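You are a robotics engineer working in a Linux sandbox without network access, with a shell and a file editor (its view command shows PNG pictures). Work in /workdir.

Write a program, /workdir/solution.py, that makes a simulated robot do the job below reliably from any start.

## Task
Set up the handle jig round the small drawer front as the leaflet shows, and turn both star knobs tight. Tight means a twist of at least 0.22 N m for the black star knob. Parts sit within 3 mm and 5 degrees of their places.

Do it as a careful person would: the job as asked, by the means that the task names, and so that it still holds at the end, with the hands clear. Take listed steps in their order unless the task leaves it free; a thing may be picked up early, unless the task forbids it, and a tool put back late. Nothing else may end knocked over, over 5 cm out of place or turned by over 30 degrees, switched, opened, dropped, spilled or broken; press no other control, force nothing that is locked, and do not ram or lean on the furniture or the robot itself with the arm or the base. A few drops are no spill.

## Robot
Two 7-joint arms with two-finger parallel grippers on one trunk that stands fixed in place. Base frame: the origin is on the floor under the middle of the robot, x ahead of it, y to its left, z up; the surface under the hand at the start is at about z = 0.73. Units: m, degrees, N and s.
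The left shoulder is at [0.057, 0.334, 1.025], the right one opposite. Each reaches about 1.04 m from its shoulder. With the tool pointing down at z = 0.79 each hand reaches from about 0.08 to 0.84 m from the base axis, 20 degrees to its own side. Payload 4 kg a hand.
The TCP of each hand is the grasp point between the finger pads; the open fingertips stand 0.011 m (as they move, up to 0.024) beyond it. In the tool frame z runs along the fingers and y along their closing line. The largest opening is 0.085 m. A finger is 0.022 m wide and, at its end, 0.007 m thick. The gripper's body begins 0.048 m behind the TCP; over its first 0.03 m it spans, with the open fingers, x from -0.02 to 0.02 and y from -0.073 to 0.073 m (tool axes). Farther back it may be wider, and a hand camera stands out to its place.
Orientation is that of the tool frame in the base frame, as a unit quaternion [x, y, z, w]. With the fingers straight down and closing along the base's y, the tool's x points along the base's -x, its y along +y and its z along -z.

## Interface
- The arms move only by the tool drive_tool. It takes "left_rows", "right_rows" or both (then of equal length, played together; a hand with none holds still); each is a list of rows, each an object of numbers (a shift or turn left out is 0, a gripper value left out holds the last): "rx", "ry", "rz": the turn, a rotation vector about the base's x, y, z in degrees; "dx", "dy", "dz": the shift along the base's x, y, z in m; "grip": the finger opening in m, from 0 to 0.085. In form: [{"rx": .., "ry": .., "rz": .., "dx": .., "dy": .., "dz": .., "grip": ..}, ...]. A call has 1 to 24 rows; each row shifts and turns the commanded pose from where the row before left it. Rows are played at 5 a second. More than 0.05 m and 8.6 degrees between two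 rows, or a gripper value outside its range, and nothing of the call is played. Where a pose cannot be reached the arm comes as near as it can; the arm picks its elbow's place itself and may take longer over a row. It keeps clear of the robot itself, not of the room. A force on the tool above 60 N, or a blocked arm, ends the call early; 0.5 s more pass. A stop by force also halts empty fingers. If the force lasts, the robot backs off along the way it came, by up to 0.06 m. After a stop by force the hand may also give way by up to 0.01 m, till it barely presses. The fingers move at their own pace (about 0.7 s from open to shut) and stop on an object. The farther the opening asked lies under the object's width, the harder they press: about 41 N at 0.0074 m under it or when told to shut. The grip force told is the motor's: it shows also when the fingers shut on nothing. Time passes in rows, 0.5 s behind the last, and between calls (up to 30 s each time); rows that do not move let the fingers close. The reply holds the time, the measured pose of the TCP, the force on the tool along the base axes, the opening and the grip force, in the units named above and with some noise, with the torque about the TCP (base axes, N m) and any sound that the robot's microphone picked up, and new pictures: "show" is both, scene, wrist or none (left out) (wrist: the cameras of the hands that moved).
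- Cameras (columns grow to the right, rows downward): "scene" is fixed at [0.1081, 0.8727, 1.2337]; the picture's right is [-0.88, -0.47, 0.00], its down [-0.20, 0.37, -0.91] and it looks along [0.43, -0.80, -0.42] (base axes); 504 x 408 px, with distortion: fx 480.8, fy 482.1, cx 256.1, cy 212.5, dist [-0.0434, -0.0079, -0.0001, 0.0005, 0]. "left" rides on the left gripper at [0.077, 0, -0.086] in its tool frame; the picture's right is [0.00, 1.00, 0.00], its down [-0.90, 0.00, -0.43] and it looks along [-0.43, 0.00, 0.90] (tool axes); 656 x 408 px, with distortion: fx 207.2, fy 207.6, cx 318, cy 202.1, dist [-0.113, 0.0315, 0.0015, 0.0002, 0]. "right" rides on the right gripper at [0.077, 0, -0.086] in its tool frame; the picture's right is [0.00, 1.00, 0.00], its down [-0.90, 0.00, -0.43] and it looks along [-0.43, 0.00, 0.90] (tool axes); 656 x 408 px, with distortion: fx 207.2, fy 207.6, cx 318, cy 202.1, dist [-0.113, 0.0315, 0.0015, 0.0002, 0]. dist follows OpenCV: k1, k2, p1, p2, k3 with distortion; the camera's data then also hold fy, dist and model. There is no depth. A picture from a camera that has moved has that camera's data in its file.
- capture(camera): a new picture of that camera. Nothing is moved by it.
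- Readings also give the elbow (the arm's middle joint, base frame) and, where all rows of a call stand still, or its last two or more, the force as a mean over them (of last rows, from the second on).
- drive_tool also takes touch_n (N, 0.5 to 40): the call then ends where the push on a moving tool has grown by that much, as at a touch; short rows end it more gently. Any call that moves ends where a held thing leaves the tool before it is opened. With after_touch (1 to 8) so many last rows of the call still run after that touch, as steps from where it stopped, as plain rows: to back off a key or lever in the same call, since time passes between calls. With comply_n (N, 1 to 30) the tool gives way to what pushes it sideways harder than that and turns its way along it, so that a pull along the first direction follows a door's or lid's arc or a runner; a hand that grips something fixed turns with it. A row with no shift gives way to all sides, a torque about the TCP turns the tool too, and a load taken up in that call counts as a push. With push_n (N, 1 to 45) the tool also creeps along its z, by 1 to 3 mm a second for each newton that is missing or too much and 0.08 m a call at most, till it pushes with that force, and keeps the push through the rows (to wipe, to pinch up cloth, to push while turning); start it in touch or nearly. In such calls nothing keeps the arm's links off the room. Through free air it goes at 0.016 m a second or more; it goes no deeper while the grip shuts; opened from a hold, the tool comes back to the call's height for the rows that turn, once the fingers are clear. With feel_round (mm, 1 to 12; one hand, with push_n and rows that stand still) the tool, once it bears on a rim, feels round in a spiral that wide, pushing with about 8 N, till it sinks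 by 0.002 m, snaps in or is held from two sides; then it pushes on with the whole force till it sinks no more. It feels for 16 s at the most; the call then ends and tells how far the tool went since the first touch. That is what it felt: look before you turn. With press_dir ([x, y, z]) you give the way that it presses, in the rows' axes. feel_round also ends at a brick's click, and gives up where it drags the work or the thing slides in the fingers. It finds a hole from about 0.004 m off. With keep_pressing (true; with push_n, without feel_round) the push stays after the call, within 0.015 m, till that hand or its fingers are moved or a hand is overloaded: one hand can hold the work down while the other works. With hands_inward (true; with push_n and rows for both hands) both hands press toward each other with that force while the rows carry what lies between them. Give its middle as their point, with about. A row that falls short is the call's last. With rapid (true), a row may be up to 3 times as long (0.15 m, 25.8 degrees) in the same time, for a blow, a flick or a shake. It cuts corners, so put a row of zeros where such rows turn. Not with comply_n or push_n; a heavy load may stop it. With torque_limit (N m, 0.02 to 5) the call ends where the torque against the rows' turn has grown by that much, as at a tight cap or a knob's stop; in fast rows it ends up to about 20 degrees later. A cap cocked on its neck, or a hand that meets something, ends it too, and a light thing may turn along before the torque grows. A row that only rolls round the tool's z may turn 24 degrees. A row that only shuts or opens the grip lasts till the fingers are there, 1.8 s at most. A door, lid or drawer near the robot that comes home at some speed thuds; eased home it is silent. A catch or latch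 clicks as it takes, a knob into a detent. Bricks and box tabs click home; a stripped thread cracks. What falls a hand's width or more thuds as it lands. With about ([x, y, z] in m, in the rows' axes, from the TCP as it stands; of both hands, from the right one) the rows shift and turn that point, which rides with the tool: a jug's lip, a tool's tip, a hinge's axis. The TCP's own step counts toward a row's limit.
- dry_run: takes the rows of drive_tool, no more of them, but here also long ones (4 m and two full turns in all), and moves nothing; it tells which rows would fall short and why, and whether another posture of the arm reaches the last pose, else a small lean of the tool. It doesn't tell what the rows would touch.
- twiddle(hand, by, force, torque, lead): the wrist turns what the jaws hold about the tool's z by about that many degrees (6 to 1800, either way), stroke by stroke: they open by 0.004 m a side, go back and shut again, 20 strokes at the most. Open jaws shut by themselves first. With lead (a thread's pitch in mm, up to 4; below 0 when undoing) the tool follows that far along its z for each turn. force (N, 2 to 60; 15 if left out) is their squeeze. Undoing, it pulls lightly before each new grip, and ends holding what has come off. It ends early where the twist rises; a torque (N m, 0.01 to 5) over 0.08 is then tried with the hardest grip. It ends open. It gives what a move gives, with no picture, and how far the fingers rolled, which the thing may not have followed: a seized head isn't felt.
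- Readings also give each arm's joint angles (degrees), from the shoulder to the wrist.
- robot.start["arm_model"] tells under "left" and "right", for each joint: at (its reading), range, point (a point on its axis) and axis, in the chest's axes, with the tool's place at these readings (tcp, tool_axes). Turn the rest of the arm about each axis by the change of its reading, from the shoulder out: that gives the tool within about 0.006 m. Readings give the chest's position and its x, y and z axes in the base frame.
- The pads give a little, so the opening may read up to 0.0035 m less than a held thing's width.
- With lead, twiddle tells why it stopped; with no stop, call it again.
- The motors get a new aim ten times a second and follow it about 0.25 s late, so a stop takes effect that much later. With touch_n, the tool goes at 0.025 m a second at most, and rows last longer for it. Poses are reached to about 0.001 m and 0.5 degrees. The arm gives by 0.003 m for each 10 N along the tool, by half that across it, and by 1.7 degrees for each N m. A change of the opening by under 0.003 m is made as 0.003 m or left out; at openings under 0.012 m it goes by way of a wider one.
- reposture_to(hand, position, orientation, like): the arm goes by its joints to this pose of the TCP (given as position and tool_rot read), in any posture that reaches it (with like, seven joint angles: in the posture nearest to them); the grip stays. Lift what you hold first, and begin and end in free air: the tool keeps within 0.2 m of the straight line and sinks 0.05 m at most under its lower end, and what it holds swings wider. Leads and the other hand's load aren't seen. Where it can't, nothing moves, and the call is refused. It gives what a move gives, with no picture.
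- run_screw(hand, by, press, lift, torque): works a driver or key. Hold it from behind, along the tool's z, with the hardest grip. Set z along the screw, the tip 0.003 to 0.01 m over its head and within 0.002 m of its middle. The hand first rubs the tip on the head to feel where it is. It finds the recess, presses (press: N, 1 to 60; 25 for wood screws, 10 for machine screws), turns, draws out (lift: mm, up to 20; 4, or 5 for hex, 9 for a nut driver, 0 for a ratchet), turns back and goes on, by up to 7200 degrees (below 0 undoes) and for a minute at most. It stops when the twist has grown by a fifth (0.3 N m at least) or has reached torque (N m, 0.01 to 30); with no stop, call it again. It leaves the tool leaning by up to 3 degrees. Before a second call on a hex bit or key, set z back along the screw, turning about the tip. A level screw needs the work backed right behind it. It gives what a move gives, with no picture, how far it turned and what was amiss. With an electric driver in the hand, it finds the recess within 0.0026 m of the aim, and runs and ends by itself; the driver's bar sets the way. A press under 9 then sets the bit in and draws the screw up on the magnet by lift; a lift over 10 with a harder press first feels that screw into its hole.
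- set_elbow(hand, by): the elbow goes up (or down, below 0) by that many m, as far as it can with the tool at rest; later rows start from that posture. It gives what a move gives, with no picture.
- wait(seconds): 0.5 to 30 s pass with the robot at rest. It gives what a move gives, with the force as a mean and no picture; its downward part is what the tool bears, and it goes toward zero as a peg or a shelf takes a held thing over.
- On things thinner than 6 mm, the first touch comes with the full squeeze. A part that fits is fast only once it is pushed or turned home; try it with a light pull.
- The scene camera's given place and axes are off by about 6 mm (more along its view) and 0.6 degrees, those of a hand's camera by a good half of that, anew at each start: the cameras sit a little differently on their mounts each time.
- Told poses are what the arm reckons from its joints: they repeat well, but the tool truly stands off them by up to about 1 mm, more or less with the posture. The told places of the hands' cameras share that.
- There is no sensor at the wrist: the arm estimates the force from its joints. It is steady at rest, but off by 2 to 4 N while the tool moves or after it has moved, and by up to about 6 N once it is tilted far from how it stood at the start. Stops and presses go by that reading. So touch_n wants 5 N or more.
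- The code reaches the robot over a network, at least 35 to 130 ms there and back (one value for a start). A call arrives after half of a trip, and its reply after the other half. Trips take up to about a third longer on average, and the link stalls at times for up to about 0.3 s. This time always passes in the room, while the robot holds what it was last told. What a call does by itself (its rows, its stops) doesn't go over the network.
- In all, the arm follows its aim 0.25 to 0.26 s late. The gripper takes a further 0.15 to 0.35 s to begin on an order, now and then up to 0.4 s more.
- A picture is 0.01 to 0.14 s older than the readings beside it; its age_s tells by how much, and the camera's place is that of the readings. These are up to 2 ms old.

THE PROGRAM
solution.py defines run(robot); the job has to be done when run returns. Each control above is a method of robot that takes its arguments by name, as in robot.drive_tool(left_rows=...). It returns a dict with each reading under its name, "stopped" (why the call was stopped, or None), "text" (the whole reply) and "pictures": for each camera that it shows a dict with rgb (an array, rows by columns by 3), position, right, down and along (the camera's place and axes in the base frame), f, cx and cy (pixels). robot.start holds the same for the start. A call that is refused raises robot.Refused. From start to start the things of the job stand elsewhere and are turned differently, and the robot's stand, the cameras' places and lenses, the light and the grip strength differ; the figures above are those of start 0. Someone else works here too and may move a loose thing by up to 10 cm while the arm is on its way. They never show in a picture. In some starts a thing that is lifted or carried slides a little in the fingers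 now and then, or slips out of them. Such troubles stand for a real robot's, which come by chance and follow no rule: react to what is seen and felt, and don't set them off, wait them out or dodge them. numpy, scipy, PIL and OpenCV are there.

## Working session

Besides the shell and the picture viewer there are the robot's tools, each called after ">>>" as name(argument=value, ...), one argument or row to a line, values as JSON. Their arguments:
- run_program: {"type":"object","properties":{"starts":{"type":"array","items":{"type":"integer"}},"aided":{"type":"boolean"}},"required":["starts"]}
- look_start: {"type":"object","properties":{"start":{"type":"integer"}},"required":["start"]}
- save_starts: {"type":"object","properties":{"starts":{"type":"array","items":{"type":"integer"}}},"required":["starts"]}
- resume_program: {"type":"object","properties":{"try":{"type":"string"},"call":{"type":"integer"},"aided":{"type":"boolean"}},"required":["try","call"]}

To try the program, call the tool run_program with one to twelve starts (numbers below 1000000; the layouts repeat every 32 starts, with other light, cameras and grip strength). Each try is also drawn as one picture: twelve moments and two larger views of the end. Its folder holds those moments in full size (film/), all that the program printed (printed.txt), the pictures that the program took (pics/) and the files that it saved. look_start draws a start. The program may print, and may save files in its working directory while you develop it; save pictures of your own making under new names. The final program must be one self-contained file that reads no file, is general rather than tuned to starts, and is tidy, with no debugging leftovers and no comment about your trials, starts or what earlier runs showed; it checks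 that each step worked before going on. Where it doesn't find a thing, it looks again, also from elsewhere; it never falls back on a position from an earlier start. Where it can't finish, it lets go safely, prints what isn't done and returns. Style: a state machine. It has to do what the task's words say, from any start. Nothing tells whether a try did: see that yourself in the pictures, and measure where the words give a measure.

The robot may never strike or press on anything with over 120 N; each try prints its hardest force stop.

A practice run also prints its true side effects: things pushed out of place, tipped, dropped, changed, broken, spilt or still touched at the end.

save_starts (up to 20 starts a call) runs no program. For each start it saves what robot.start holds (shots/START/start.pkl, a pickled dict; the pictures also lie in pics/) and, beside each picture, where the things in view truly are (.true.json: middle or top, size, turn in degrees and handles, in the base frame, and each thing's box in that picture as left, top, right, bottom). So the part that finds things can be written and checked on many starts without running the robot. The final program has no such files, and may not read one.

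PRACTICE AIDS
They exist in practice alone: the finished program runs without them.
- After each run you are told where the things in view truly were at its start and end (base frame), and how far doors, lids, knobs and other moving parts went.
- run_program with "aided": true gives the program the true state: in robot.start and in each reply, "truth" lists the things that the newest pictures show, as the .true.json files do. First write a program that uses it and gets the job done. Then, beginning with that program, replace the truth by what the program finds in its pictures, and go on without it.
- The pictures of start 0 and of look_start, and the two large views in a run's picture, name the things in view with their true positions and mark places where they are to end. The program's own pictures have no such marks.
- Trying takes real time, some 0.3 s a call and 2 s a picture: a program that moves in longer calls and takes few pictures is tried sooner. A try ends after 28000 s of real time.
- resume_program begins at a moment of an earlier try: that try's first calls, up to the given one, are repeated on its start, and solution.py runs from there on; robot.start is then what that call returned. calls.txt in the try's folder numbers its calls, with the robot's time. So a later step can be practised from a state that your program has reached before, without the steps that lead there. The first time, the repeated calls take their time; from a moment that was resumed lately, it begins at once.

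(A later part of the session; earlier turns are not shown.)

```bash
cd /workdir && sed -n 796,858p solution.py; echo ......; sed -n 1130,1480p solution.py
```

```text
                       for view in near]) for T in guesses if near]
    return Body(BASE, guesses[int(np.argmax(scores))], max(scores)) if scores and max(scores) > 0.5 else None


def fit_held(kind, T, view, slack):
    """The pose of a part between the fingers, and how well it shows. slack: mm across and along the fingers."""
    play, turn = (2, 8) if kind is KNOB else (0.7, 1)
    T = fit(kind, T, [view], [slack[0], play, slack[1], 0.3, 0.3, turn], axes=view.tool[:3, :3])
    return T, likeness(kind, T, [view], ())


def explained(view, bodies):
    """255 where a picture shows the table, deep shadow or one of these bodies."""
    known = np.zeros(view.rgb.shape[:2], np.uint8)
    for body in bodies:
        for prism in body.kind.prisms:
            corners = apply(inverse(view.camera) @ body.T, prism.corners)
            if corners[:, 2].min() > 0.01:
                fill_hull(known, view.pixels(corners), 255)
    return np.maximum(np.maximum(grown(known, 3), view.material['table']), view.material['shadow'])


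def ground_map(views, bodies):
    """How high the things other than these bodies may stand on the table: the lowest level seen to be empty."""
    empty = [explained(view, bodies) for view in views]
    height = np.full(MAP_SHAPE, TALL, np.float32)
    for z in TABLE_Z + np.array([100, 80, 66, 54, 44, 36, 28, 20, 12]) * MM:
        height[lay_out(views, empty, z) > 0.1] = z
    height[lay_out(views, empty, TABLE_Z + 0.004) > 0.35] = TABLE_Z
    height = cv2.morphologyEx(height, cv2.MORPH_OPEN, np.ones((3, 3)))
    unseen = cv2.morphologyEx((height == TALL).astype(np.uint8), cv2.MORPH_CLOSE, np.ones((13, 13)))
    # Only what is broad, as a wall or the leaflet, is taken to be tall.
    height[unseen > 0] = TABLE_Z + 0.12
    height[cv2.morphologyEx(unseen, cv2.MORPH_OPEN, np.ones((35, 35))) > 0] = TALL
    height[:ROBOT_SIDE] = TABLE_Z
    return height


# ------------------------------------------------------------------------------------------- what is known of the bench

class Bench:
    """The base with what sits in it, the fixtures, the loose parts and the height of everything else."""

    def __init__(self, base):
        self.base, self.slots = base, leaflet()
        self.fixtures, self.pegs, self.loose, self.doubts = [], [], [], []
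        self.ground = np.full(MAP_SHAPE, TABLE_Z, np.float32)

    def jig(self):
        studs = [Body(STUD, self.base.T @ pose([0, y * MM, 0.0335])) for y in STUDS]
        parts = [Body(slot.kind, self.base.T @ slot.seen) for slot in self.slots if slot.seen is not None]
        return [self.base] + studs + parts

    def bodies(self, without=None):
        return [body for body in self.jig() + self.fixtures + self.pegs + self.loose if body is not without]

    def open_slots(self):
        """The empty places of the leaflet's next step."""
        empty = [slot for slot in self.slots if slot.seen is None]
        return [slot for slot in empty if slot.step == empty[0].step]

    def missing(self, kind):
        wanted = sum(slot.kind is kind and slot.seen is None for slot in self.slots) + (kind in (RACK, STAND))
......

    def raise_elbow(self):
        self.call('set_elbow', by=0.2)

    def elbow_swing(self):
        """How far the elbow has swung out to the side from its highest place, toward where it could meet the room."""
        return self.side * self.reading('elbow')[1] + self.elbow_room(self.tool) - ELBOW_REACH[self.name]

    def rise(self, height, step=0.015, **options):
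        return self.move(shifted(self.aim, height * UP), step=step, **options)

    def set_fingers(self, gap):
        self.drive([self.aim] * 2, grip=gap)

    def screw(self):
        """Turns a knob clockwise for a while. True once it resists with the twist that counts as tight."""
        self.call('twiddle', by=900, force=15, torque=TWIST, lead=THREAD_PITCH)
        return 'rose to the torque' in self.reply['text']

    def look(self):
        self.drive([self.aim], show='wrist')
        return View(self.reply['pictures'][self.name], self, shifted(self.tool, -self.offset), self.gap)

    def reposture(self):
        """Goes home by the joints, with the elbow up and the wrist unflipped; failing that, raises the elbow."""
        try:
            self.call('reposture_to', position=self.home[:3, 3].tolist(), like=[0, 25, 0, 95, 0, 60, 90],
                      orientation=Rotation.from_matrix(self.home[:3, :3]).as_quat().tolist())
        except self.robot.Refused:
            self.raise_elbow()


# --------------------------------------------------------------------------------------------- planning grasps and ways

LOOK_HEIGHT = 0.045
STAND_OFF = pose([0, 0, -0.07])
FIRST_TURN = [pose(rotation=euler(-angle)) for angle in range(0, 101, 20)]


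@cache
def hand_points(*gaps):
    """Points over the hand's skin, in the tool frame, with the fingers at each of these openings."""
    points = []
    for gap in gaps:
        sections = finger_sections(gap)
        slices = np.vstack([np.linspace(*pair, 3, endpoint=False) for pair in zip(sections, sections[1:])])
        for half, inner, outer, z in slices:
            across = (inner, (inner + outer) / 2, outer) if z > sections[1, 3] else (outer - 0.007, outer)
            points += product(np.linspace(-half, half, 5), across + tuple(-y for y in across), [z])
    points += [(*rim, z) for z in (-0.07, -0.1, -0.14) for rim in circle(0.043, corners=20)]
    points += [(*rim, z) for z in (-0.17, -0.24, -0.32) for rim in circle(0.052, corners=16)]
    points += [(*rim, z) for z in (-0.072, -0.095, -0.12) for rim in circle(0.024, 0.085, corners=10)]
    points += product((0.05, 0.085), (-0.045, 0, 0.045), (-0.14, -0.18))
    return np.array(points)


def distance_from_hand(poses, points, gap):
    """How near to a hand points come that ride with each of these poses in its tool frame."""
    x, y, z = np.moveaxis(carried(poses, points), -1, 0)
    sections = finger_sections(gap)
    half, inner, outer = (np.interp(-z, -sections[:, 3], sections[:, n]) for n in range(3))
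    gripper = np.max([np.abs(x) - half, inner - np.abs(y), np.abs(y) - outer, z - sections[0, 3]], axis=0)
    camera = np.maximum(np.hypot(x - 0.075, y) - 0.045, z + 0.07)
    return np.minimum(gripper, camera).min(axis=1)


class Grip:
    """Two opposite sides of a thing for the fingers to close on, with the tool poses (in its frame) that do so.

    holds: for each, the way the fingers point, where the middle of their tips is, and what it costs.
    """

    def __init__(self, across, width, holds):
        self.across, self.width = across, width
        self.poses = np.array([pose(tips - tip_reach(width) * along, np.c_[np.cross(closing, along), closing, along])
                               for closing in (across, -across) for along, tips, _ in holds])
        self.costs = np.tile([cost for _, _, cost in holds], 2)


@cache
def main_grip(kind):
    """The grip on a thing's top, by which it can be put into the jig."""
    offsets = (0, -15, 15, -30, 30) if kind.long else (0, -3.5, 3.5, -7, 7)
    holds = []
    for lean, offset, back in product(np.arange(-180, 180, 7.5), offsets, (0, 0.16, 0.32, 0.48)):
        if min(abs(lean), 180 - abs(lean)) <= (22.5 if kind is WASHER else 45 if kind.long else 90):
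            along = spin(np.radians(lean) * kind.across) @ -UP
            tips = (kind.size[2] - kind.depth) / 2 * UP + (0.5 - back) * kind.depth * along
            aside = np.cross(kind.across, -UP if kind.long else along)
            shallow = 2 * back + 7 * back ** 2 + 2 * ramp((1 - back) * kind.depth, 0.0042, 0.0025)
            holds.append((along, tips + offset * MM * aside, shallow + abs(offset) / max(offsets) * 0.8))
    return Grip(kind.across, kind.width, holds)


@cache
def spare_grip(kind):
    """A grip that leaves a thing's top free for the other hand: across a long thing's thickness, or on a shank."""
    if kind.long:
        (_, _, low), (side, _, high) = kind.prisms[0].corners.min(axis=0), kind.prisms[0].corners.max(axis=0)
        return Grip(UP, high - low, [(way * np.eye(3)[0], np.array([way * (0.012 - side), y, (low + high) / 2]), 0)
                                     for way, y in product((-1, 1), (-0.025, 0.025))])
    if len(kind.prisms) == 1:
        return main_grip(kind)
    _, radius, shoulder = kind.prisms[1].corners.max(axis=0)
    holds = []
    for way, slant in product((-1, 1), np.arange(0, 91, 15)):
        along, _, edge = (euler(90 - 90 * way) @ euler(0, -slant)).T
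        corner = np.array([way * np.interp(slant, [0, 45, 90], [0.004, 0, -0.011]), 0, shoulder - 0.002])
        holds.append((along, corner - 0.011 * edge, 0))
    return Grip(kind.across, 2 * radius, holds)


def lean_of(poses):
    return angle_between(poses[..., :3, 2], -UP)


@dataclass
class Hold:
    """One way to take a part: the tool's pose in the part's frame and in the room, and the fingers' openings."""
    hand: Hand
    body: Body
    grasp: np.ndarray
    pick: np.ndarray
    width: float
    opening: float
    cost: float
    rough: bool = False


@dataclass
class Plan:
    """One carry, to a slot, to the table, or to a meeting with the other hand, which then carries on."""
    hold: Hold
    goal: np.ndarray
    cost: float
    slot: Slot = None
    drop: float = 0.0
    then: 'Plan' = None
    misses: int = 0


def backed(tool, distance):
    """A tool pose drawn back from a part: as nearly straight up as the plane of the pads allows."""
    return shifted(tool, distance * unit(UP - tool[2, 1] * tool[:3, 1]))


def effort(ease):
    return np.where(ease > 0.05, 1.5 * ramp(ease, 0.8, 0) ** 2, np.inf)


def strain(hand, poses):
    """What it costs a hand to work at these poses and a little above them; inf where it cannot."""
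    raised = poses.copy()
    raised[:, 2, 3] += 0.06
    lean = lean_of(poses)
    cost = effort(np.minimum(hand.ease(poses), hand.ease(raised))) + (lean / 30) ** 2
    for balked in hand.balked:
        cost += 2 * ((np.linalg.norm(poses[:, :3, 3] - balked[:3, 3], axis=1) < 0.03)
                     & (np.abs(poses[:, :3, 1] @ balked[:3, 1]) > 0.9))
    return np.where(lean < 66, cost, np.inf)


def crowding(intrusion):
    """What it costs to come so near to other things; inf where the hand would touch them."""
    return np.array([0, 0.25, 0.9, 3.0, np.inf])[np.sum(intrusion > -0.0008, axis=1)]


def wrist_turn(hand, poses, others):
    return 0.002 * np.abs(hand.roll(poses) - hand.roll(others))


def holds_on(hand, body, grip, relief):
    """The ways in which a hand can take a part where it lies, the cheapest first, and each grasp only once."""
    kind = body.kind
    twins = kind.twins(body.T)
    slopes = np.abs(twins[:, 2, :3] @ grip.across)
    twins = twins[(slopes < (0.72 if kind.long else 0.45)) & ((twins[:, 2, 2] > -0.5) | (not kind.flips))]
    if kind.fold == 0 and abs(body.T[2, 2]) < 0.97:
        twins = twins[np.abs(twins[:, 2, 1]) < 0.05]
    # A long part swings into line between the pads, so the hand may roll a little to reach it.
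    rolls = np.array([0, -4, 4, -8, 8] if kind.long else [0])
    tips = pose(tip_reach(grip.width) * UP)
    rolled = np.array([tips @ pose(rotation=euler(roll=roll)) @ inverse(tips) for roll in rolls])
    twin, grasp, roll = np.indices((len(twins), len(grip.poses), len(rolls))).reshape(3, -1)
    picks = twins[twin] @ grip.poses[grasp] @ rolled[roll]
    costs = grip.costs[grasp] + 0.4 * np.abs(rolls[roll]) + strain(hand, picks) + wrist_turn(hand, picks, hand.tool)
    order, holds = np.argsort(costs)[:np.isfinite(costs).sum()], {}
    openings = grip.width + np.array([0.016, 0.010, 0.006])
    for batch in np.split(order, range(500, len(order), 500)) if len(order) else ():
        extra = np.array([crowding(relief.intrusion(picks[batch], hand_points(grip.width, opening))) + penalty
                          for opening, penalty in zip(openings, (0, 0.3, 1.0))])
        for n, opening, cost in zip(batch, openings[extra.argmin(axis=0)], costs[batch] + extra.min(axis=0)):
            if cost < (holds[grasp[n]].cost if grasp[n] in holds else np.inf):
                holds[grasp[n]] = Hold(hand, body, grip.poses[grasp[n]], picks[n], grip.width, opening, cost)
        if len(holds) > 150:
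            break
    return sorted(holds.values(), key=lambda hold: hold.cost)


def rough_holds(hand, body, relief):
    """Holds across the outline that a part shows from above, however it lies: good enough to move it elsewhere."""
    holds = []
    for bearing in [np.degrees(np.arctan2(-body.T[0, 1], body.T[1, 1]))] if body.kind.long else range(0, 180, 15):
        frame = pose(rotation=euler(bearing))
        corners = apply(inverse(frame) @ body.T, body.kind.corners)
        width, length, height = np.ptp(corners, axis=0) / MM
        shape = Prism(rectangle(width, length), -height / 2, height / 2)
        box = Body(Kind('box', None, [shape], fold=1, depth=min(height - 1, 14)),
                   frame @ pose((corners.min(axis=0) + corners.max(axis=0)) / 2))
        holds += holds_on(hand, box, main_grip(box.kind), relief)[:1]
    return [replace(hold, body=body, grasp=inverse(body.T) @ hold.pick, rough=True) for hold in holds]


def plan_carry(holds, goals, relief):
    """The cheapest carry with one of these holds of one hand to one of the goals, which are (pose, slot); or None."""
    if not holds or not goals:
        return None
    hand, kind, width, best = holds[0].hand, holds[0].body.kind, holds[0].width, None
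    hold, goal = np.indices((len(holds), len(goals))).reshape(2, -1)
    picks, grasps, costs = (np.array([getattr(each, name) for each in holds])[hold]
                            for name in ('pick', 'grasp', 'cost'))
    targets = np.array([T for T, _ in goals])[goal]
    places = targets @ grasps
    distances = np.linalg.norm((places - picks)[:, :2, 3], axis=1)
    costs = costs + strain(hand, places) + wrist_turn(hand, places, picks) + 0.5 * distances
    if kind is KNOB and goals[0][1]:
        screwed = targets @ FIRST_TURN[-1] @ grasps
        costs += np.where(wrist_turn(hand, places, screwed) < 0.36, strain(hand, screwed), np.inf)
    for batch in np.split(np.argsort(costs), range(200, len(costs), 200)):
        if costs[batch[0]] >= cost_of(best):
            break
        intrusion = relief.intrusion(places[batch], hand_points(width, width + 0.007))
        drops = np.maximum(intrusion[:, 0] + 0.001, 0)
        totals = costs[batch] + 0.3 * crowding(intrusion - drops[:, None]) + 150 * drops
        totals[drops > (kind.drop if goals[0][1] else 0.003)] = np.inf
        if totals.min() < cost_of(best):
            n = totals.argmin()
            place, slot = goals[goal[batch[n]]]
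            best = Plan(holds[hold[batch[n]]], place, totals[n], slot, drops[n])
    return best


def cost_of(plan):
    return plan.cost if plan else np.inf


@cache
def meeting_poses():
    """Tool poses in the air in front of the robot, turned every way that points down or level."""
    turns = [euler(bearing, lean) @ euler(yaw) @ FINGERS_DOWN
             for bearing, lean, yaw in product(range(0, 360, 30), range(15, 106, 15), range(0, 360, 30))]
    return np.array([pose(place, turn) for place in product((0.42, 0.5), (0.0, 0.07, 0.14), (0.86,)) for turn in turns])


def plan_meeting(hold, taker, take, gap, relief):
    """Where a held part suits the other hand best, whose tool is to be at take in its frame: that pose and its cost."""
    giving = meeting_poses().copy()
    sides = [(hold.hand, np.eye(4), hold.width), (taker, inverse(hold.grasp) @ take, gap)]
    costs = sum(effort(np.minimum(hand.ease(giving @ tool), hand.ease(giving @ tool @ STAND_OFF)) - 0.3)
                + (lean_of(giving @ tool) / 90) ** 2
                + 20 * np.maximum(0.13 - hand.elbow_room(giving @ tool @ STAND_OFF), 0)
                for hand, tool, _ in sides)
    order = np.argsort(costs)[:40]
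    giving, costs = giving[order], costs[order]
    rise = np.max([relief.intrusion(giving @ tool @ back, hand_points(opening))[:, 3] + 0.02
                   for _, tool, opening in sides for back in (np.eye(4), STAND_OFF)], axis=0).clip(0)
    costs = np.where(rise < 0.1, costs + 10 * rise, np.inf)
    for n in np.argsort(costs)[:np.isfinite(costs).sum()]:
        meeting = shifted(giving[n], rise[n] * UP)
        ways = [(hand, np.array(hand.line(hand.home, meeting @ tool @ STAND_OFF, 0.03))) for hand, tool, _ in sides]
        if all(hand.ease(way).min() > 0.15 and relief.intrusion(way, hand_points(gap)).max() < -0.008
               for hand, way in ways):
            return meeting @ inverse(hold.grasp), costs[n]
    return np.eye(4), np.inf


def plan_handover(holds, taker, goals, relief):
    """The cheapest way to turn a part over by passing it to the other hand, which takes it to a goal; or None."""
    best = None
    for hold in holds[:6]:
        grip = main_grip(hold.body.kind)
        straight, gap = np.flatnonzero(lean_of(grip.poses) < 1), grip.width + 0.014
        twins = hold.body.kind.twins(np.eye(4))[::1 if hold.body.kind.fold else 6]
        twin, grasp = (index.ravel() for index in np.meshgrid(np.arange(len(twins)), straight))
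        takes = twins[twin] @ grip.poses[grasp]
        beside = inverse(hold.grasp) @ takes
        room = np.minimum(distance_from_hand(beside, hand_points(grip.width, gap), hold.width),
                          distance_from_hand(np.linalg.inv(beside), hand_points(hold.width), gap))
        costs = np.where(room > 0.004, grip.costs[grasp] + ramp(room, 0.007, 0.004), np.inf)
        for n in np.argsort(costs)[:min(np.isfinite(costs).sum(), 6)]:
            meeting, cost = plan_meeting(hold, taker, takes[n], gap, relief)
            taking = Hold(taker, hold.body, grip.poses[grasp[n]], meeting @ takes[n], grip.width, gap,
                          hold.cost + costs[n] + cost)
            then = plan_carry([taking], goals, relief)
            if cost_of(then) < cost_of(best):
                best = Plan(hold, meeting, then.cost, then=then)
    return best


def nudges_of(hand, body, relief):
    """Ways to squeeze a leaning long part upright, or to draw any part toward more room with the shut fingertips."""
    if body.kind.long and 0.4 < abs(body.T[2, 2]) < 0.9:
        yield from (Plan(hold, body.T, hold.cost - 2) for hold in rough_holds(hand, body, relief))
    points = apply(body.T, body.kind.points)
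    for bearing, yaw in product(range(0, 360, 30), (0, 180)):
        pick = tool_pose(np.r_[body.position[:2], points[:, 2].max() + tip_reach(0)], bearing + yaw)
        stroke = np.array([pose(length * euler(bearing)[:, 0]) for length in (0, 0.01, 0.02, 0.035)])
        cost = (strain(hand, stroke @ pick) + crowding(relief.intrusion(stroke @ pick, hand_points(0)))).max()
        cost += 30 * relief.intrusion(stroke, points + 0.002 * UP).clip(0).sum()
        if np.isfinite(cost):
            yield Plan(Hold(hand, body, inverse(body.T) @ pick, pick, 0, 0, cost), stroke[-1] @ body.T, cost)


def slot_goals(bench, kind):
    return [(T, slot) for slot in bench.open_slots() if slot.kind is kind
            for T in kind.twins(bench.base.T @ slot.local) if T[2, 2] > 0]


def nearest_rest(body):
    """The way of lying still that is nearest to how a part is turned now."""
    tilt = 0 if body.upright else angle_between(body.T[:3, 2], UP)
    return body.kind.attitude(min(body.kind.rests, key=lambda rest: abs(rest - tilt)))


def table_goals(kind, attitude, relief):
    """Free places on the table for a part in that attitude, at any heading."""
    turned = [pose(rotation=euler(heading) @ attitude) for heading in range(0, 360, 20)]
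    return [(shifted(T, np.r_[spot, TABLE_Z - kind.bottom(T)]), None)
            for spot in relief.free_spots(kind.radius, 5) for T in turned]


def detours(hand, first, last):
    """Stops between two poses: none, back from the table's far side, or over a place where the wrist turns freely."""
    hub = np.array([0.44, 0.2 * hand.side, max(first[2, 3], last[2, 3])])
    slants = (0, 0.5, -0.5, 1.2, -1.2) if max(first[0, 3], last[0, 3]) > 0.7 else ()
    backs = [[first, last]] + [[shifted(T, min(0.68 - T[0, 3], 0) * np.array([1, slant, 0])) for T in (first, last)]
                               for slant in slants]
    hubs = [pose(hub, first[:3, :3]), tool_pose(hub, 180), pose(hub, last[:3, :3])]
    return [[leave, *middle, enter] for middle in ([], hubs[::2], hubs) for leave, enter in backs]


def plan_route(hand, end, relief, points):
    """Tool poses that lead to a pose: up, across as low as is safe, and down. None if no way is clear."""
    start = hand.aim
    heights = np.r_[0, np.arange(0.78, 1.0, 0.01)]
    ends = [[shifted(T, max(height - T[2, 3], 0) * UP) for T in (start, end)] for height in heights]
    ends = [pair for pair, below in zip(ends, [None] + ends) if below is None or not np.allclose(pair, below)]
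    routes = [[[first, *middle, last] for middle in detours(hand, first, last)] for first, last in ends]
    for stops in chain(*zip(*routes)):
        way = np.array(stops[:1] + hand.lines(stops, 0.012))
        ease = hand.ease(way)
```

```bash
cd /workdir && sed -n 1480,1944p solution.py
```

```text
        ease = hand.ease(way)
        if ease.min() > min(0.02, ease[0] - 0.01):
            intrusion = relief.intrusion(way, points)
            at_an_end = np.minimum(*(np.linalg.norm((way - T)[:, :2, 3], axis=1) for T in (start, end))) < 0.02
            if np.where(at_an_end & (intrusion[:, 2] > 0.1), intrusion[:, 0], intrusion[:, 2]).max() < -0.006:
                return [*stops, end]
    return None


# -------------------------------------------------------------------------------------------------------------- the job

TOUCH = 7.0
MOST_SETBACKS = 30
JUST_TAKEN, CARRIED, HANDED_OVER = (2, 0.8), (0.6, 2.5), (3, 2)


def survey_poses(hand, round_number):
    """Places from which a hand looks over its half of the table, a little different each time."""
    across, along, turn = [(0, 0, 0), (-0.04, 0.06, 25), (0.01, -0.06, -20)][round_number % 3]
    places = [(0.38, 0.36, 1.02, 90, 0), (0.50, 0.12, 1.10, 110, 0), (0.58, 0.33, 1.10, 180, 0),
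              (0.40, 0.40, 0.92, 90, 0), (0.40, 0.25, 0.92, 90, 0), (0.40, 0.10, 0.92, 90, 0),
              (0.66, 0.10, 0.92, 90, 0), (0.67, 0.25, 0.92, 90, 0), (0.72, 0.40, 0.92, 70, 0),
              (0.75, 0.39, 0.92, 180, 25), (0.68, 0.34, 0.92, 180, 0), (0.50, 0.25, 0.92, 180, 0),
              (0.33, 0.25, 0.92, 180, 0)]
    poses = [tool_pose([x + across, min(y + along, 0.40) * hand.side, z], (yaw + turn) * hand.side, pitch)
             for x, y, z, yaw, pitch in places]
    return [T for T in poses if hand.ease(T) > 0.1]


def circling_poses(hand, base):
    """Places from which a hand looks at the base from all round."""
    poses = []
    for yaw, pitch in ((290, 0), (240, 25), (200, 0), (150, 10), (100, 0), (80, 25), (80, -22), (40, 0)):
        T = tool_pose([0, 0, 0], yaw * hand.side, pitch)
        target = apply(base.T, [-0.02, 0.05 * hand.side, 0.012])
        place = target - T[:3, :3] @ [0.044, 0, 0.132]
        place[2] = max(place[2], 0.87)
        homeward = unit((hand.shoulder - target) * [1, 1, 0])
        poses += islice((pose(place + back * homeward, T[:3, :3]) for back in np.arange(0, 0.12, 0.01)
                         if hand.ease(pose(place + back * homeward, T[:3, :3])) > 0.3), 1)
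    return poses


class Job:
    """The state machine: each state does one thing, checks it, and returns the next state.

    plan is the carry under way; held is the pose of its part in the tool frame while the fingers have it,
    and slack how far that may be off.
    """

    def __init__(self, robot):
        self.robot, self.hands = robot, [Hand(robot, 'left'), Hand(robot, 'right')]
        self.bench = self.plan = self.held = self.slack = None
        self.surveys = self.setbacks = 0
        self.tight = []

    def run(self):
        state = self.wake
        while state:
            state = self.step(state)

    def step(self, state):
        try:
            return state()
        except (self.robot.Refused, ValueError, cv2.error) as error:
            if state == self.finish:
                return self.report
            then = self.survey if self.held is None else self.recover
            return self.setback(f'A move or a measurement failed: {error}', then, 3)

    def setback(self, reason, state, weight=1):
        """Notes that something did not work, and goes on with that state unless too much has gone wrong."""
        print(reason)
        self.setbacks += weight
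        return state if self.setbacks <= MOST_SETBACKS else self.finish

    @property
    def hand(self):
        return self.plan.hold.hand

    @property
    def kind(self):
        return self.plan.hold.body.kind

    def other(self, hand):
        return self.hands[hand is self.hands[0]]

    # ------------------------------------------------------------------ getting about

    def travel(self, hand, end, grip=None):
        """Takes a hand, with what it holds, to a pose by a clear way. False if it did not get there."""
        if grip and grip < hand.gap - 0.002:
            hand.set_fingers(grip)
        points = hand_points(round(hand.gap, 3))
        loaded = self.held is not None and hand is self.hand
        if loaded:
            points = np.vstack([points, apply(self.held, self.kind.points)])
        stops = plan_route(hand, end, self.bench.relief(), points)
        if stops is None or not hand.move(*stops, step=0.03 if loaded else 0.04):
            return False
        if grip and grip > hand.gap + 0.002:
            hand.set_fingers(grip)
        return True

    def park(self, hand):
        away = np.linalg.norm((hand.tool - hand.home)[:3, 3]) > 0.03
        if away and not (self.bench and self.travel(hand, hand.home, OPEN)):
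            hand.rise(max(0.93 - hand.tool[2, 3], 0))
            hand.move(hand.home, grip=OPEN)
        if abs(hand.reading('joint angles')[2]) > 20 and hand.tool[2, 3] > 0.92:
            hand.reposture()

    def look_from(self, hand, poses):
        for each in self.hands:
            self.park(each)
        views = [hand.look() for T in poses if hand.move(T)]
        hand.move(hand.home)
        return views

    # ------------------------------------------------------------------ looking over the table

    def wake(self):
        for hand in self.hands:
            hand.reposture()
        return self.survey

    def survey(self):
        views = [view for hand in self.hands for view in self.look_from(hand, survey_poses(hand, self.surveys))]
        self.surveys += 1
        if self.bench is None:
            for hand in self.hands:
                colours = [table_colour(view.rgb) for view in views if view.hand is hand]
                hand.table_colour = np.nanmedian(colours, axis=0)
            base = find_base(views)
            if base is None:
                return self.setback('The base is not to be seen.', self.survey, 8)
            self.bench = Bench(base)
        for hand in self.hands:
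            views += self.look_from(hand, circling_poses(hand, self.bench.base))
            if not hand.calibrated:
                seen = calibrate(hand, self.bench.base.T, [view for view in views if view.hand is hand])
                if self.other(hand).calibrated:
                    hand.offset = self.bench.base.position - seen[:3, 3]
                    hand.aim = hand.tool
                self.bench.base.T = shifted(seen, hand.offset)
        self.bench.refit(self.bench.base, best_views(views, self.bench.base.position, 12))
        self.bench.loose = []
        for slot in self.bench.open_slots():
            self.bench.confirm(slot, best_views(views, apply(self.bench.base.T, slot.local[:3, 3]), 6), 0.4)
        self.bench.survey(views)
        return self.choose

    # ------------------------------------------------------------------ fetching a part

    def plans_for(self, body, hand, purpose):
        """Ways to bring a part into the jig, directly or through the other hand, or to where there is more room."""
        kind, relief = body.kind, self.bench.relief(without=body)
        if purpose == 'fit' and body.upright:
            yield plan_carry(holds_on(hand, body, main_grip(kind), relief), slot_goals(self.bench, kind), relief)
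        elif purpose == 'turn' and not body.upright:
            for grip in {main_grip(kind), spare_grip(kind)}:
                holds = holds_on(hand, body, grip, relief)
                yield plan_handover(holds, self.other(hand), slot_goals(self.bench, kind), relief)
        elif purpose == 'shift':
            holds = holds_on(hand, body, main_grip(kind), relief)
            yield plan_carry(holds, table_goals(kind, nearest_rest(body), self.bench.relief()), relief)
        elif purpose == 'fetch out' and not kind.long:
            holds = rough_holds(hand, body, relief)
            yield plan_carry(holds, table_goals(kind, body.T[:3, :3], self.bench.relief()), relief)
        elif purpose == 'nudge':
            yield from nudges_of(hand, body, relief)

    def best_plan(self, parts, hands, purposes=('fit', 'turn', 'shift', 'fetch out')):
        for purpose in purposes:
            plans = [plan for body in parts for hand in hands for plan in self.plans_for(body, hand, purpose) if plan]
            if plans:
                return min(plans, key=cost_of)
        return None

    def choose(self):
        slots = self.bench.open_slots()
        if not slots:
            return self.tighten
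        parts = (list(filter(self.bench.on_jig, self.bench.loose))
                 or [body for body in self.bench.loose if any(slot.kind is body.kind for slot in slots)])
        if not parts:
            return self.setback(f'No {slots[0].kind.name} is to be seen.', self.survey, 5)
        in_the_way = [body for body in self.bench.loose if body not in parts
                      and any(body.near(part.position, 0.05) for part in parts)]
        self.plan = self.best_plan(parts, self.hands) or self.best_plan(in_the_way, self.hands, ('shift', 'fetch out'))
        if self.plan:
            return self.approach
        self.plan = self.best_plan(parts, self.hands, ['nudge'])
        if self.plan:
            return self.nudge
        return self.setback(f'No hand can get at the {parts[0].kind.name}.', self.survey, 5)

    def nudge(self):
        """Moves a part a little that cannot be taken as it lies."""
        hand, hold = self.hand, self.plan.hold
        self.park(self.other(hand))
        if self.travel(hand, backed(hold.pick, LOOK_HEIGHT)):
            hand.set_fingers(hold.opening)
            if hold.rough and hand.move(hold.pick, step=0.004, touch_n=TOUCH):
                hand.set_fingers(0)
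                hand.set_fingers(hand.gap + 0.008)
            elif not hold.rough and not hand.move(shifted(hold.pick, -0.025 * UP), step=0.004, touch_n=TOUCH):
                hand.move(self.plan.goal @ inverse(hold.body.T) @ hand.aim, step=0.003, push_n=10)
            hand.rise(LOOK_HEIGHT)
        return self.balk(f'The {self.kind.name} could not be taken as it lay.')

    def balk(self, reason):
        """Gives up a try at taking a part, so that the next try goes about it in another way."""
        self.hand.balked.append(self.plan.hold.pick)
        return self.setback(reason, self.survey)

    def approach(self):
        """Goes above the part, looks at it and its neighbours, and plans anew from what is seen there."""
        hand, body = self.hand, self.plan.hold.body
        self.park(self.other(hand))
        for _ in range(3):
            above = backed(self.plan.hold.pick, LOOK_HEIGHT)
            if not self.travel(hand, above, self.plan.hold.opening):
                return self.balk(f'The way to the {body.kind.name} is not clear.')
            if not self.bench.refresh(hand.look(), body):
                return self.setback(f'Things round the {body.kind.name} are not where they were.', self.survey)
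            self.plan = self.best_plan([body], [hand])
            if self.plan is None:
                return self.setback(f'The {body.kind.name} cannot be taken as planned.', self.choose)
            pick = self.plan.hold.pick
            if np.linalg.norm((pick - above)[:2, 3]) < 0.02 and turn_between(pick, above) < 35:
                break
        return self.grasp

    def close_on(self, hold):
        """Shuts a hand's fingers. False if they do not then stand as far apart as the part is wide."""
        hold.hand.set_fingers(0)
        if hold.rough:
            hold.width = float(np.clip(hold.hand.gap, 0.012, hold.width))
        return -0.004 < hold.hand.gap - hold.width < 0.003

    def grasp(self):
        hold, hand, name = self.plan.hold, self.hand, self.kind.name
        above = backed(hold.pick, LOOK_HEIGHT)
        if not self.travel(hand, above, hold.opening):
            return self.balk(f'The way to the {name} is not clear.')
        hand.move(hold.pick, step=0.004, touch_n=TOUCH)
        if hand.tool[2, 3] - hold.pick[2, 3] > 0.0025:
            hand.move(above)
            return self.balk(f'The fingers met something above the {name}.')
        clearance = -self.bench.relief(without=hold.body).intrusion(hold.pick[None], hand_points(hold.width))[0, 0]
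        if self.kind is WASHER and clearance < 0.004:
            # So flat a part is only caught by fingertips that stand on what it lies on.
            hand.set_fingers(hold.width + 0.007)
            hand.rise(-0.006, step=0.0007, touch_n=TOUCH)
        if not self.close_on(hold):
            hand.set_fingers(hold.opening)
            hand.move(above)
            return self.balk(f'The fingers did not close on the {name}.')
        self.bench.take(hold.body)
        self.held, self.slack = inverse(hold.grasp), JUST_TAKEN
        self.held[::2, 3] = (inverse(hand.tool) @ hold.pick @ self.held)[::2, 3]
        if not hand.rise(0.03, step=0.005, touch_n=20) or not self.see_held(hand.look()):
            return self.recover
        return self.carry

    def holding(self):
        return self.hand.gap > self.plan.hold.width - 0.007

    def see_held(self, view):
        """Measures how the part sits in the fingers. False if it is not seen there."""
        if self.plan.hold.rough:
            return self.holding()
        T, score = fit_held(self.kind, view.tool @ self.held, view, self.slack)
        if score < 0.2 or not self.holding():
            return False
        self.held, self.slack = inverse(view.tool) @ T, CARRIED
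        return True

    def recover(self):
        """After a slip, or with a part that sits badly in the fingers: frees the hand and looks over the table."""
        self.hand.call('wait', seconds=1.5)
        self.free_hand()
        return self.setback(f'The {self.kind.name} was not held as it should be.', self.survey)

    def free_hand(self):
        """Puts whatever the fingers still hold down on a free part of the table, or else back where it was taken."""
        hand, hold = self.hand, self.plan.hold
        if hand.gap > 0.006:
            tool = pose(hand.tool[:3, 3], min(hold.pick, self.plan.goal @ hold.grasp, key=lean_of)[:3, :3])
            part = tool @ self.held
            places = [shifted(tool, np.r_[spot - part[:2, 3], TABLE_Z + 0.03 - self.kind.bottom(part)])
                      for spot in self.bench.relief().free_spots(self.kind.radius, 5)]
            for place in [*places, shifted(hold.pick, 0.03 * UP)]:
                if self.travel(hand, place):
                    break
            hand.rise(TABLE_Z - hand.tool[2, 3], step=0.004, touch_n=TOUCH)
        hand.set_fingers(hold.width + 0.012)
        self.held = None
        hand.rise(LOOK_HEIGHT)

    # ------------------------------------------------------------------ putting it in its place

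    def seat(self):
        """The tool's pose that puts the held part at its goal."""
        return self.plan.goal @ inverse(self.held)

    def carry(self):
        height = 0 if self.plan.then else 0.01 + (self.plan.slot.travel if self.plan.slot else 0)
        if not self.travel(self.hand, shifted(self.seat(), height * UP)):
            self.hand.balked.append(self.seat())
            return self.recover
        return self.hand_over if self.plan.then else self.align if self.plan.slot else self.set_down

    def hand_over(self):
        """The other hand takes the part by its top."""
        giver, given, hold = self.hand, self.plan.hold, self.plan.then.hold
        taker = hold.hand
        if not self.holding():
            return self.recover
        pick = giver.tool @ self.held @ inverse(self.plan.goal) @ hold.pick
        if self.travel(taker, pick @ STAND_OFF, hold.opening):
            if taker.move(pick, step=0.004, touch_n=TOUCH) and self.holding() and self.close_on(hold):
                giver.set_fingers(given.width + 0.012)
                giver.move(giver.aim @ STAND_OFF, step=0.015)
                self.plan, self.held, self.slack = self.plan.then, inverse(hold.grasp), HANDED_OVER
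                self.park(giver)
                return self.carry
            taker.set_fingers(hold.opening)
            taker.move(pick @ STAND_OFF)
        self.park(taker)
        return self.recover

    def set_down(self):
        """Stands the part on the table, to be taken again in another way."""
        hand, kind = self.hand, self.kind
        if not self.see_held(hand.look()):
            return self.recover
        hand.move(shifted(self.seat(), -0.004 * UP), step=0.0015, touch_n=TOUCH)
        if not self.holding():
            return self.recover
        body = identify(kind, self.plan.goal, self.let_go(), self.bench.bodies())
        if body.score < 0.4:
            return self.setback(f'The {kind.name} did not stay where it was set down.', self.survey)
        self.bench.loose.append(body)
        return self.setback(f'The {kind.name} has been moved to where there is more room.', self.choose)

    def let_go(self):
        """Opens the fingers, lifts the hand, and returns pictures of the place."""
        self.hand.set_fingers(self.plan.hold.width + 0.007)
        self.held = None
        return self.look_back(self.hand)

    def look_back(self, hand):
        """Lifts a hand from its work and takes two pictures of it, from different places."""
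        hand.rise(LOOK_HEIGHT)
        views = [hand.look()]
        aside = hand.tool[:3, 1] * [1, 1, 0]
        ways = [shifted(hand.tool, way * aside + 0.025 * UP) for way in (-0.05, 0.05)]
        if self.travel(hand, max(ways, key=hand.ease)):
            views.append(hand.look())
        return views

    def align(self):
        """Measures the part and its place in one picture, and brings the one above the other."""
        hand, slot = self.hand, self.plan.slot
        for _ in range(3):
            view = hand.look()
            if not self.see_held(view):
                return self.recover
            place = self.bench.locate(slot, view, Body(slot.kind, view.tool @ self.held))
            twins = slot.kind.twins(place, like=self.plan.goal)
            self.plan.goal = min(twins, key=lambda T: turn_between(T, self.plan.goal))
            hover = shifted(self.seat(), (slot.travel + 0.008) * UP)
            if np.linalg.norm((hover - view.tool)[:2, 3]) < 0.003 and turn_between(hover, view.tool) < 2:
                break
            hand.move(hover)
        return self.insert

    def insert(self):
        hand, slot, seat = self.hand, self.plan.slot, self.seat()

        def left_to_go():
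            return hand.tool[2, 3] - seat[2, 3]

        hand.move(shifted(seat, (slot.travel + 0.006) * UP), step=0.005)
        hand.move(shifted(seat, -0.004 * UP), step=0.002, touch_n=TOUCH)
        slack = self.plan.drop + 0.004
        if left_to_go() > slack and self.holding():
            hand.drive([hand.aim] * 2, push_n=12, feel_round=5, press_dir=[0, 0, -1])
            if not hand.reply['stopped']:
                # The arm is left straining against the part until a touch stops it.
                hand.rise(-0.016, step=0.002, touch_n=TOUCH)
        if not self.holding():
            return self.recover
        if left_to_go() < slack and (slot.kind is not KNOB or self.thread_takes()):
            return self.release
        hand.rise(slot.travel + 0.01 - left_to_go(), step=0.01)
        self.plan.misses += 1
        then = self.align if self.plan.misses < 3 else self.recover
        return self.setback(f'The {slot.kind.name} did not go in.', then)

    def thread_takes(self):
        """Gives a knob a first turn, bearing lightly on it, and tries with a light pull whether its thread took."""
        hand = self.hand
        knob = pose(shifted(hand.tool @ self.held, -0.0025 * UP)[:3, 3], self.plan.goal[:3, :3])
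        hand.move(*(knob @ turn @ inverse(self.held) for turn in FIRST_TURN))
        start = hand.tool
        hand.rise(0.011, step=0.001, touch_n=16)
        caught = hand.tool[2, 3] - start[2, 3] < 0.003
        if caught:
            hand.move(start)
        return caught

    def release(self):
        slot, knob = self.plan.slot, self.hand.tool @ self.held
        views = self.let_go()
        self.bench.refit(self.bench.base, views)
        if slot.kind is KNOB:
            slot.seen = pose(slot.local[:3, 3], self.bench.base.T[:3, :3].T @ knob[:3, :3])
        elif not self.bench.confirm(slot, views, 0.3):
            return self.setback(f'The {slot.kind.name} is not seen to sit in its place.', self.survey)
        return self.choose

    # ------------------------------------------------------------------ the knobs, and the end

    def tighten(self):
        """Turns the next knob down till the twist is reached, and looks whether it has come down on its washer."""
        slack = [slot for slot in self.bench.slots if slot.kind is KNOB and slot not in self.tight]
        if not slack:
            return self.finish
        slot = slack[0]
        grip = apply(self.bench.base.T, slot.seen[:3, 3]) + (KNOB.size[2] / 2 - KNOB.depth + tip_reach(KNOB.width)) * UP
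        hand = max(self.hands, key=lambda hand: hand.ease(tool_pose(grip, 180)))
        self.park(self.other(hand))
        if not self.travel(hand, tool_pose(grip + LOOK_HEIGHT * UP, 180), KNOB.width + 0.016):
            return self.setback('The way to a knob is not clear.', self.tighten, 3)
        self.bench.refit(self.bench.base, [hand.look()])
        grip[:2] = apply(self.bench.base.T, slot.local[:3, 3])[:2]
        hand.move(tool_pose(grip + 0.03 * UP, 180))
        hand.move(tool_pose(grip, 180), step=0.004, touch_n=TOUCH)
        twisted = any(hand.screw() for _ in range(6))
        hand.set_fingers(KNOB.width + 0.016)
        seen, score = self.bench.measure(slot.kind, shifted(slot.local, -KNOB_RUN / 2 * UP), self.look_back(hand))
        if not twisted or (score > 0.3 and seen[2, 3] > slot.local[2, 3] - KNOB_RUN + 0.003):
            return self.setback('A knob did not come down tight.', self.tighten, 8)
        self.tight.append(slot)
        return self.tighten

    def finish(self):
        if self.held is not None:
            self.free_hand()
        for hand in self.hands:
            self.park(hand)
        return self.report

    def report(self):
        slots = self.bench.slots if self.bench else leaflet()
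        undone = [f'the {slot.kind.name} of step {slot.step} is not in place' for slot in slots if slot.seen is None]
        undone += ['a star knob is not tight' for slot in slots if slot.kind is KNOB and slot not in self.tight]
        print('Not done: ' + '; '.join(undone) + '.' if undone else 'The jig is set up and both knobs are tight.')


def run(robot):
    Job(robot).run()
```

```bash
cd /workdir && head -3 runs/050_start130/calls.txt | cut -c1-300; awk 'NR>=430 && NR<=520' runs/050_start130/calls.txt | cut -c1-170; ls runs/050_start130/pics | grep png | tr '\n' ' ' | cut -c1-4000
```

```text
1 3.7 s reposture_to
2 6.8 s reposture_to
3 7.5 s drive_tool
430 784.0 s drive_tool
431 786.5 s drive_tool
432 787.9 s drive_tool
433 789.3 s drive_tool
434 790.1 s drive_tool
435 791.1 s drive_tool
436 791.9 s drive_tool
437 797.8 s drive_tool
438 799.8 s drive_tool
439 801.2 s set_elbow
440 802.8 s drive_tool
441 803.5 s drive_tool
442 808.3 s drive_tool
443 811.3 s drive_tool
444 812.7 s drive_tool
445 814.7 s drive_tool
446 815.5 s drive_tool
447 820.6 s drive_tool
448 822.6 s drive_tool
449 824.6 s drive_tool
450 826.4 s drive_tool
451 828.4 s drive_tool
452 830.8 s drive_tool
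453 835.0 s drive_tool
454 836.6 s drive_tool
455 838.0 s drive_tool
456 839.6 s drive_tool
457 843.0 s drive_tool
458 846.4 s drive_tool
459 848.4 s drive_tool
460 850.2 s drive_tool
461 852.8 s drive_tool
462 855.6 s drive_tool
463 856.7 s drive_tool
464 857.5 s drive_tool
465 858.4 s drive_tool
466 861.2 s drive_tool
467 863.0 s drive_tool
468 864.4 s drive_tool
469 865.2 s drive_tool
470 866.4 s drive_tool
471 867.2 s drive_tool
472 871.9 s drive_tool
473 874.2 s drive_tool
474 876.6 s reposture_to
475 878.6 s drive_tool
476 881.6 s drive_tool
477 882.4 s drive_tool
478 883.8 s drive_tool
479 886.8 s drive_tool
480 888.2 s drive_tool
481 890.2 s drive_tool
482 891.0 s drive_tool
483 893.2 s drive_tool
484 894.0 s drive_tool
485 894.8 s drive_tool
486 898.0 s drive_tool
487 899.2 s drive_tool
488 900.6 s drive_tool
489 901.4 s drive_tool
490 902.4 s drive_tool
491 903.2 s drive_tool
492 905.7 s drive_tool
493 907.1 s drive_tool
494 907.9 s drive_tool
495 909.1 s drive_tool
496 912.1 s drive_tool
497 913.7 s drive_tool
498 915.7 s drive_tool
499 916.5 s drive_tool
500 920.3 s drive_tool
501 922.4 s wait
502 924.0 s drive_tool
503 925.4 s drive_tool
504 928.7 s drive_tool
505 930.5 s drive_tool
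506 931.9 s drive_tool
507 932.7 s drive_tool
508 934.7 s drive_tool
509 935.5 s drive_tool
510 938.3 s drive_tool
511 939.1 s drive_tool
512 942.3 s drive_tool
513 943.1 s drive_tool
514 944.7 s drive_tool
515 945.5 s drive_tool
516 947.0 s drive_tool
517 947.8 s drive_tool
518 950.0 s drive_tool
519 950.8 s drive_tool
520 952.2 s drive_tool
000_left.png 000_right.png 000_scene.png 005_left.png 007_left.png 010_left.png 012_left.png 015_left.png 017_left.png 020_left.png 022_left.png 024_left.png 029_left.png 031_left.png 033_left.png 036_left.png 040_right.png 042_right.png 045_right.png 047_right.png 050_right.png 052_right.png 055_right.png 057_right.png 061_right.png 068_right.png 071_right.png 074_right.png 076_right.png 082_left.png 084_left.png 087_left.png 090_left.png 092_left.png 096_left.png 099_left.png 1001_right.png 1003_right.png 1005_right.png 1007_right.png 1009_right.png 1013_right.png 1016_right.png 1018_right.png 1020_right.png 1025_left.png 1027_left.png 1029_left.png 102_left.png 1031_left.png 1033_left.png 1036_left.png 1039_left.png 1041_left.png 1046_right.png 1048_right.png 1050_right.png 1052_right.png 1056_right.png 1059_right.png 1061_right.png 1064_left.png 1066_left.png 1068_left.png 1070_left.png 1072_left.png 1074_left.png 1076_left.png 1078_left.png 107_right.png 1080_left.png 1083_left.png 1085_left.png 1087_left.png 1089_left.png 1092_right.png 1095_right.png 1097_right.png 1099_right.png 109_right.png 1101_right.png 1103_right.png 1105_right.png 1107_right.png 1110_right.png 1114_right.png 1117_right.png 1119_right.png 1121_right.png 1127_left.png 1129_left.png 112_right.png 1131_left.png 1133_left.png 1135_left.png 1140_left.png 1143_left.png 1145_left.png 1149_right.png 114_right.png 1151_right.png 1154_right.png 1156_right.png 1159_right.png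 1162_right.png 1164_right.png 116_right.png 120_right.png 122_right.png 128_left.png 134_left.png 136_left.png 142_left.png 144_left.png 147_left.png 153_left.png 155_left.png 161_left.png 163_left.png 166_left.png 172_left.png 174_left.png 180_left.png 182_left.png 188_right.png 193_right.png 195_right.png 201_right.png 203_right.png 209_right.png 211_right.png 226_left.png 228_left.png 230_left.png 233_left.png 235_left.png 237_left.png 239_left.png 241_left.png 243_left.png 246_left.png 249_left.png 251_left.png 253_left.png 257_right.png 259_right.png 263_right.png 265_right.png 267_right.png 269_right.png 271_right.png 273_right.png 276_right.png 283_right.png 286_right.png 288_right.png 290_right.png 295_left.png 297_left.png 299_left.png 301_left.png 303_left.png 307_left.png 310_left.png 313_left.png 317_right.png 319_right.png 321_right.png 323_right.png 327_right.png 330_right.png 332_right.png 337_right.png 342_right.png 344_right.png 349_right.png 351_right.png 355_right.png 360_right.png 362_right.png 367_right.png 369_right.png 372_right.png 378_right.png 380_right.png 385_right.png 387_right.png 393_left.png 398_left.png 400_left.png 406_left.png 408_left.png 414_right.png 419_right.png 421_right.png 427_right.png 429_right.png 435_left.png 440_left.png 442_left.png 447_left.png 449_left.png 452_left.png 458_left.png 460_left.png 465_left.png 467_left.png 470_left.png 475_left.png 477_left.png 484_left.png 486_left.png 491_left.png 496_left.png 515_right.png 520_right.png 522_right.png 529_left.png 534_left.png 536_left.png 541_left.png 543_left.png 546_left.png 551_left.png 560_left.png 562_left.png 564_left.png 566_left.png 568_left.png 570_left.png 572_left.png 574_left.png 576_left.png 579_left.png 581_left.png 583_left.png 585_left.png 589_right.png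 591_right.png 593_right.png 595_right.png 597_right.png 599_right.png 601_right.png 603_right.png 605_right.png 609_right.png 611_right.png 613_right.png 615_right.png 621_left.png 623_left.png 625_left.png 628_left.png 631_left.png 635_left.png 638_left.png 640_left.png 644_right.png 646_right.png 648_right.png 650_right.png 653_right.png 656_right.png 658_right.png 661_left.png 663_left.png 665_left.png 667_left.png 669_left.png 671_left.png 673_left.png 675_left.png 677_left.png 680_left.png 682_left.png 685_left.png 687_left.png 690_right.png 692_right.png 694_right.png 696_right.png 698_right.png 700_right.png 702_right.png 704_right.png 707_right.png 711_right.png 714_right.png 716_right.png 718_right.png 724_left.pn
```

```bash
cd /workdir && awk 'NR>=478 && NR<=508' runs/050_start130/calls.txt | cut -c1-170 | tr '\n' ';'; cat runs/050_start130/printed.txt; cat > dev/mont.py <<'E'
import sys,cv2,numpy as np
run=sys.argv[1]; names=sys.argv[2].split(','); out=sys.argv[3]; cols=int(sys.argv[4]) if len(sys.argv)>4 else 3
box=[int(x) for x in sys.argv[5].split(',')] if len(sys.argv)>5 else [0,408,0,656]; sc=float(sys.argv[6]) if len(sys.argv)>6 else 1
import glob
ims=[]
for n in names:
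    f=glob.glob(f'runs/{run}/pics/{int(n):03d}_*t.png')[0]
    im=cv2.imread(f)[box[0]:box[1],box[2]:box[3]]; im=cv2.resize(im,None,fx=sc,fy=sc,interpolation=cv2.INTER_CUBIC); cv2.putText(im,f.split('/')[-1][:-4],(5,20),0,0.7,(0,255,255),2); ims.append(im)
while len(ims)%cols: ims.append(ims[0]*0)
cv2.imwrite(f'v/{out}.png',np.vstack([np.hstack(ims[i:i+cols]) for i in range(0,len(ims),cols)]))
E
python dev/mont.py 050_start130 529,534,536,541,543,546,551,560,562 m130 3 60,340,160,480 1.5
```

```text
478 883.8 s drive_tool;479 886.8 s drive_tool;480 888.2 s drive_tool;481 890.2 s drive_tool;482 891.0 s drive_tool;483 893.2 s drive_tool;484 894.0 s drive_tool;485 894.8 s drive_tool;486 898.0 s drive_tool;487 899.2 s drive_tool;488 900.6 s drive_tool;489 901.4 s drive_tool;490 902.4 s drive_tool;491 903.2 s drive_tool;492 905.7 s drive_tool;493 907.1 s drive_tool;494 907.9 s drive_tool;495 909.1 s drive_tool;496 912.1 s drive_tool;497 913.7 s drive_tool;498 915.7 s drive_tool;499 916.5 s drive_tool;500 920.3 s drive_tool;501 922.4 s wait;502 924.0 s drive_tool;503 925.4 s drive_tool;504 928.7 s drive_tool;505 930.5 s drive_tool;506 931.9 s drive_tool;507 932.7 s drive_tool;508 934.7 s drive_tool;The brass dog did not go in.
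The brass dog did not go in.
The brass dog did not go in.
The brass dog was not held as it should be.
The washer was not held as it should be.
No washer is to be seen.
No washer is to be seen.
No washer is to be seen.
No washer is to be seen.
No washer is to be seen.
No washer is to be seen.
Not done: the washer of step 8 is not in place; the star knob of step 9 is not in place; the star knob of step 9 is not in place; a star knob is not tight; a star knob is not tight.
```

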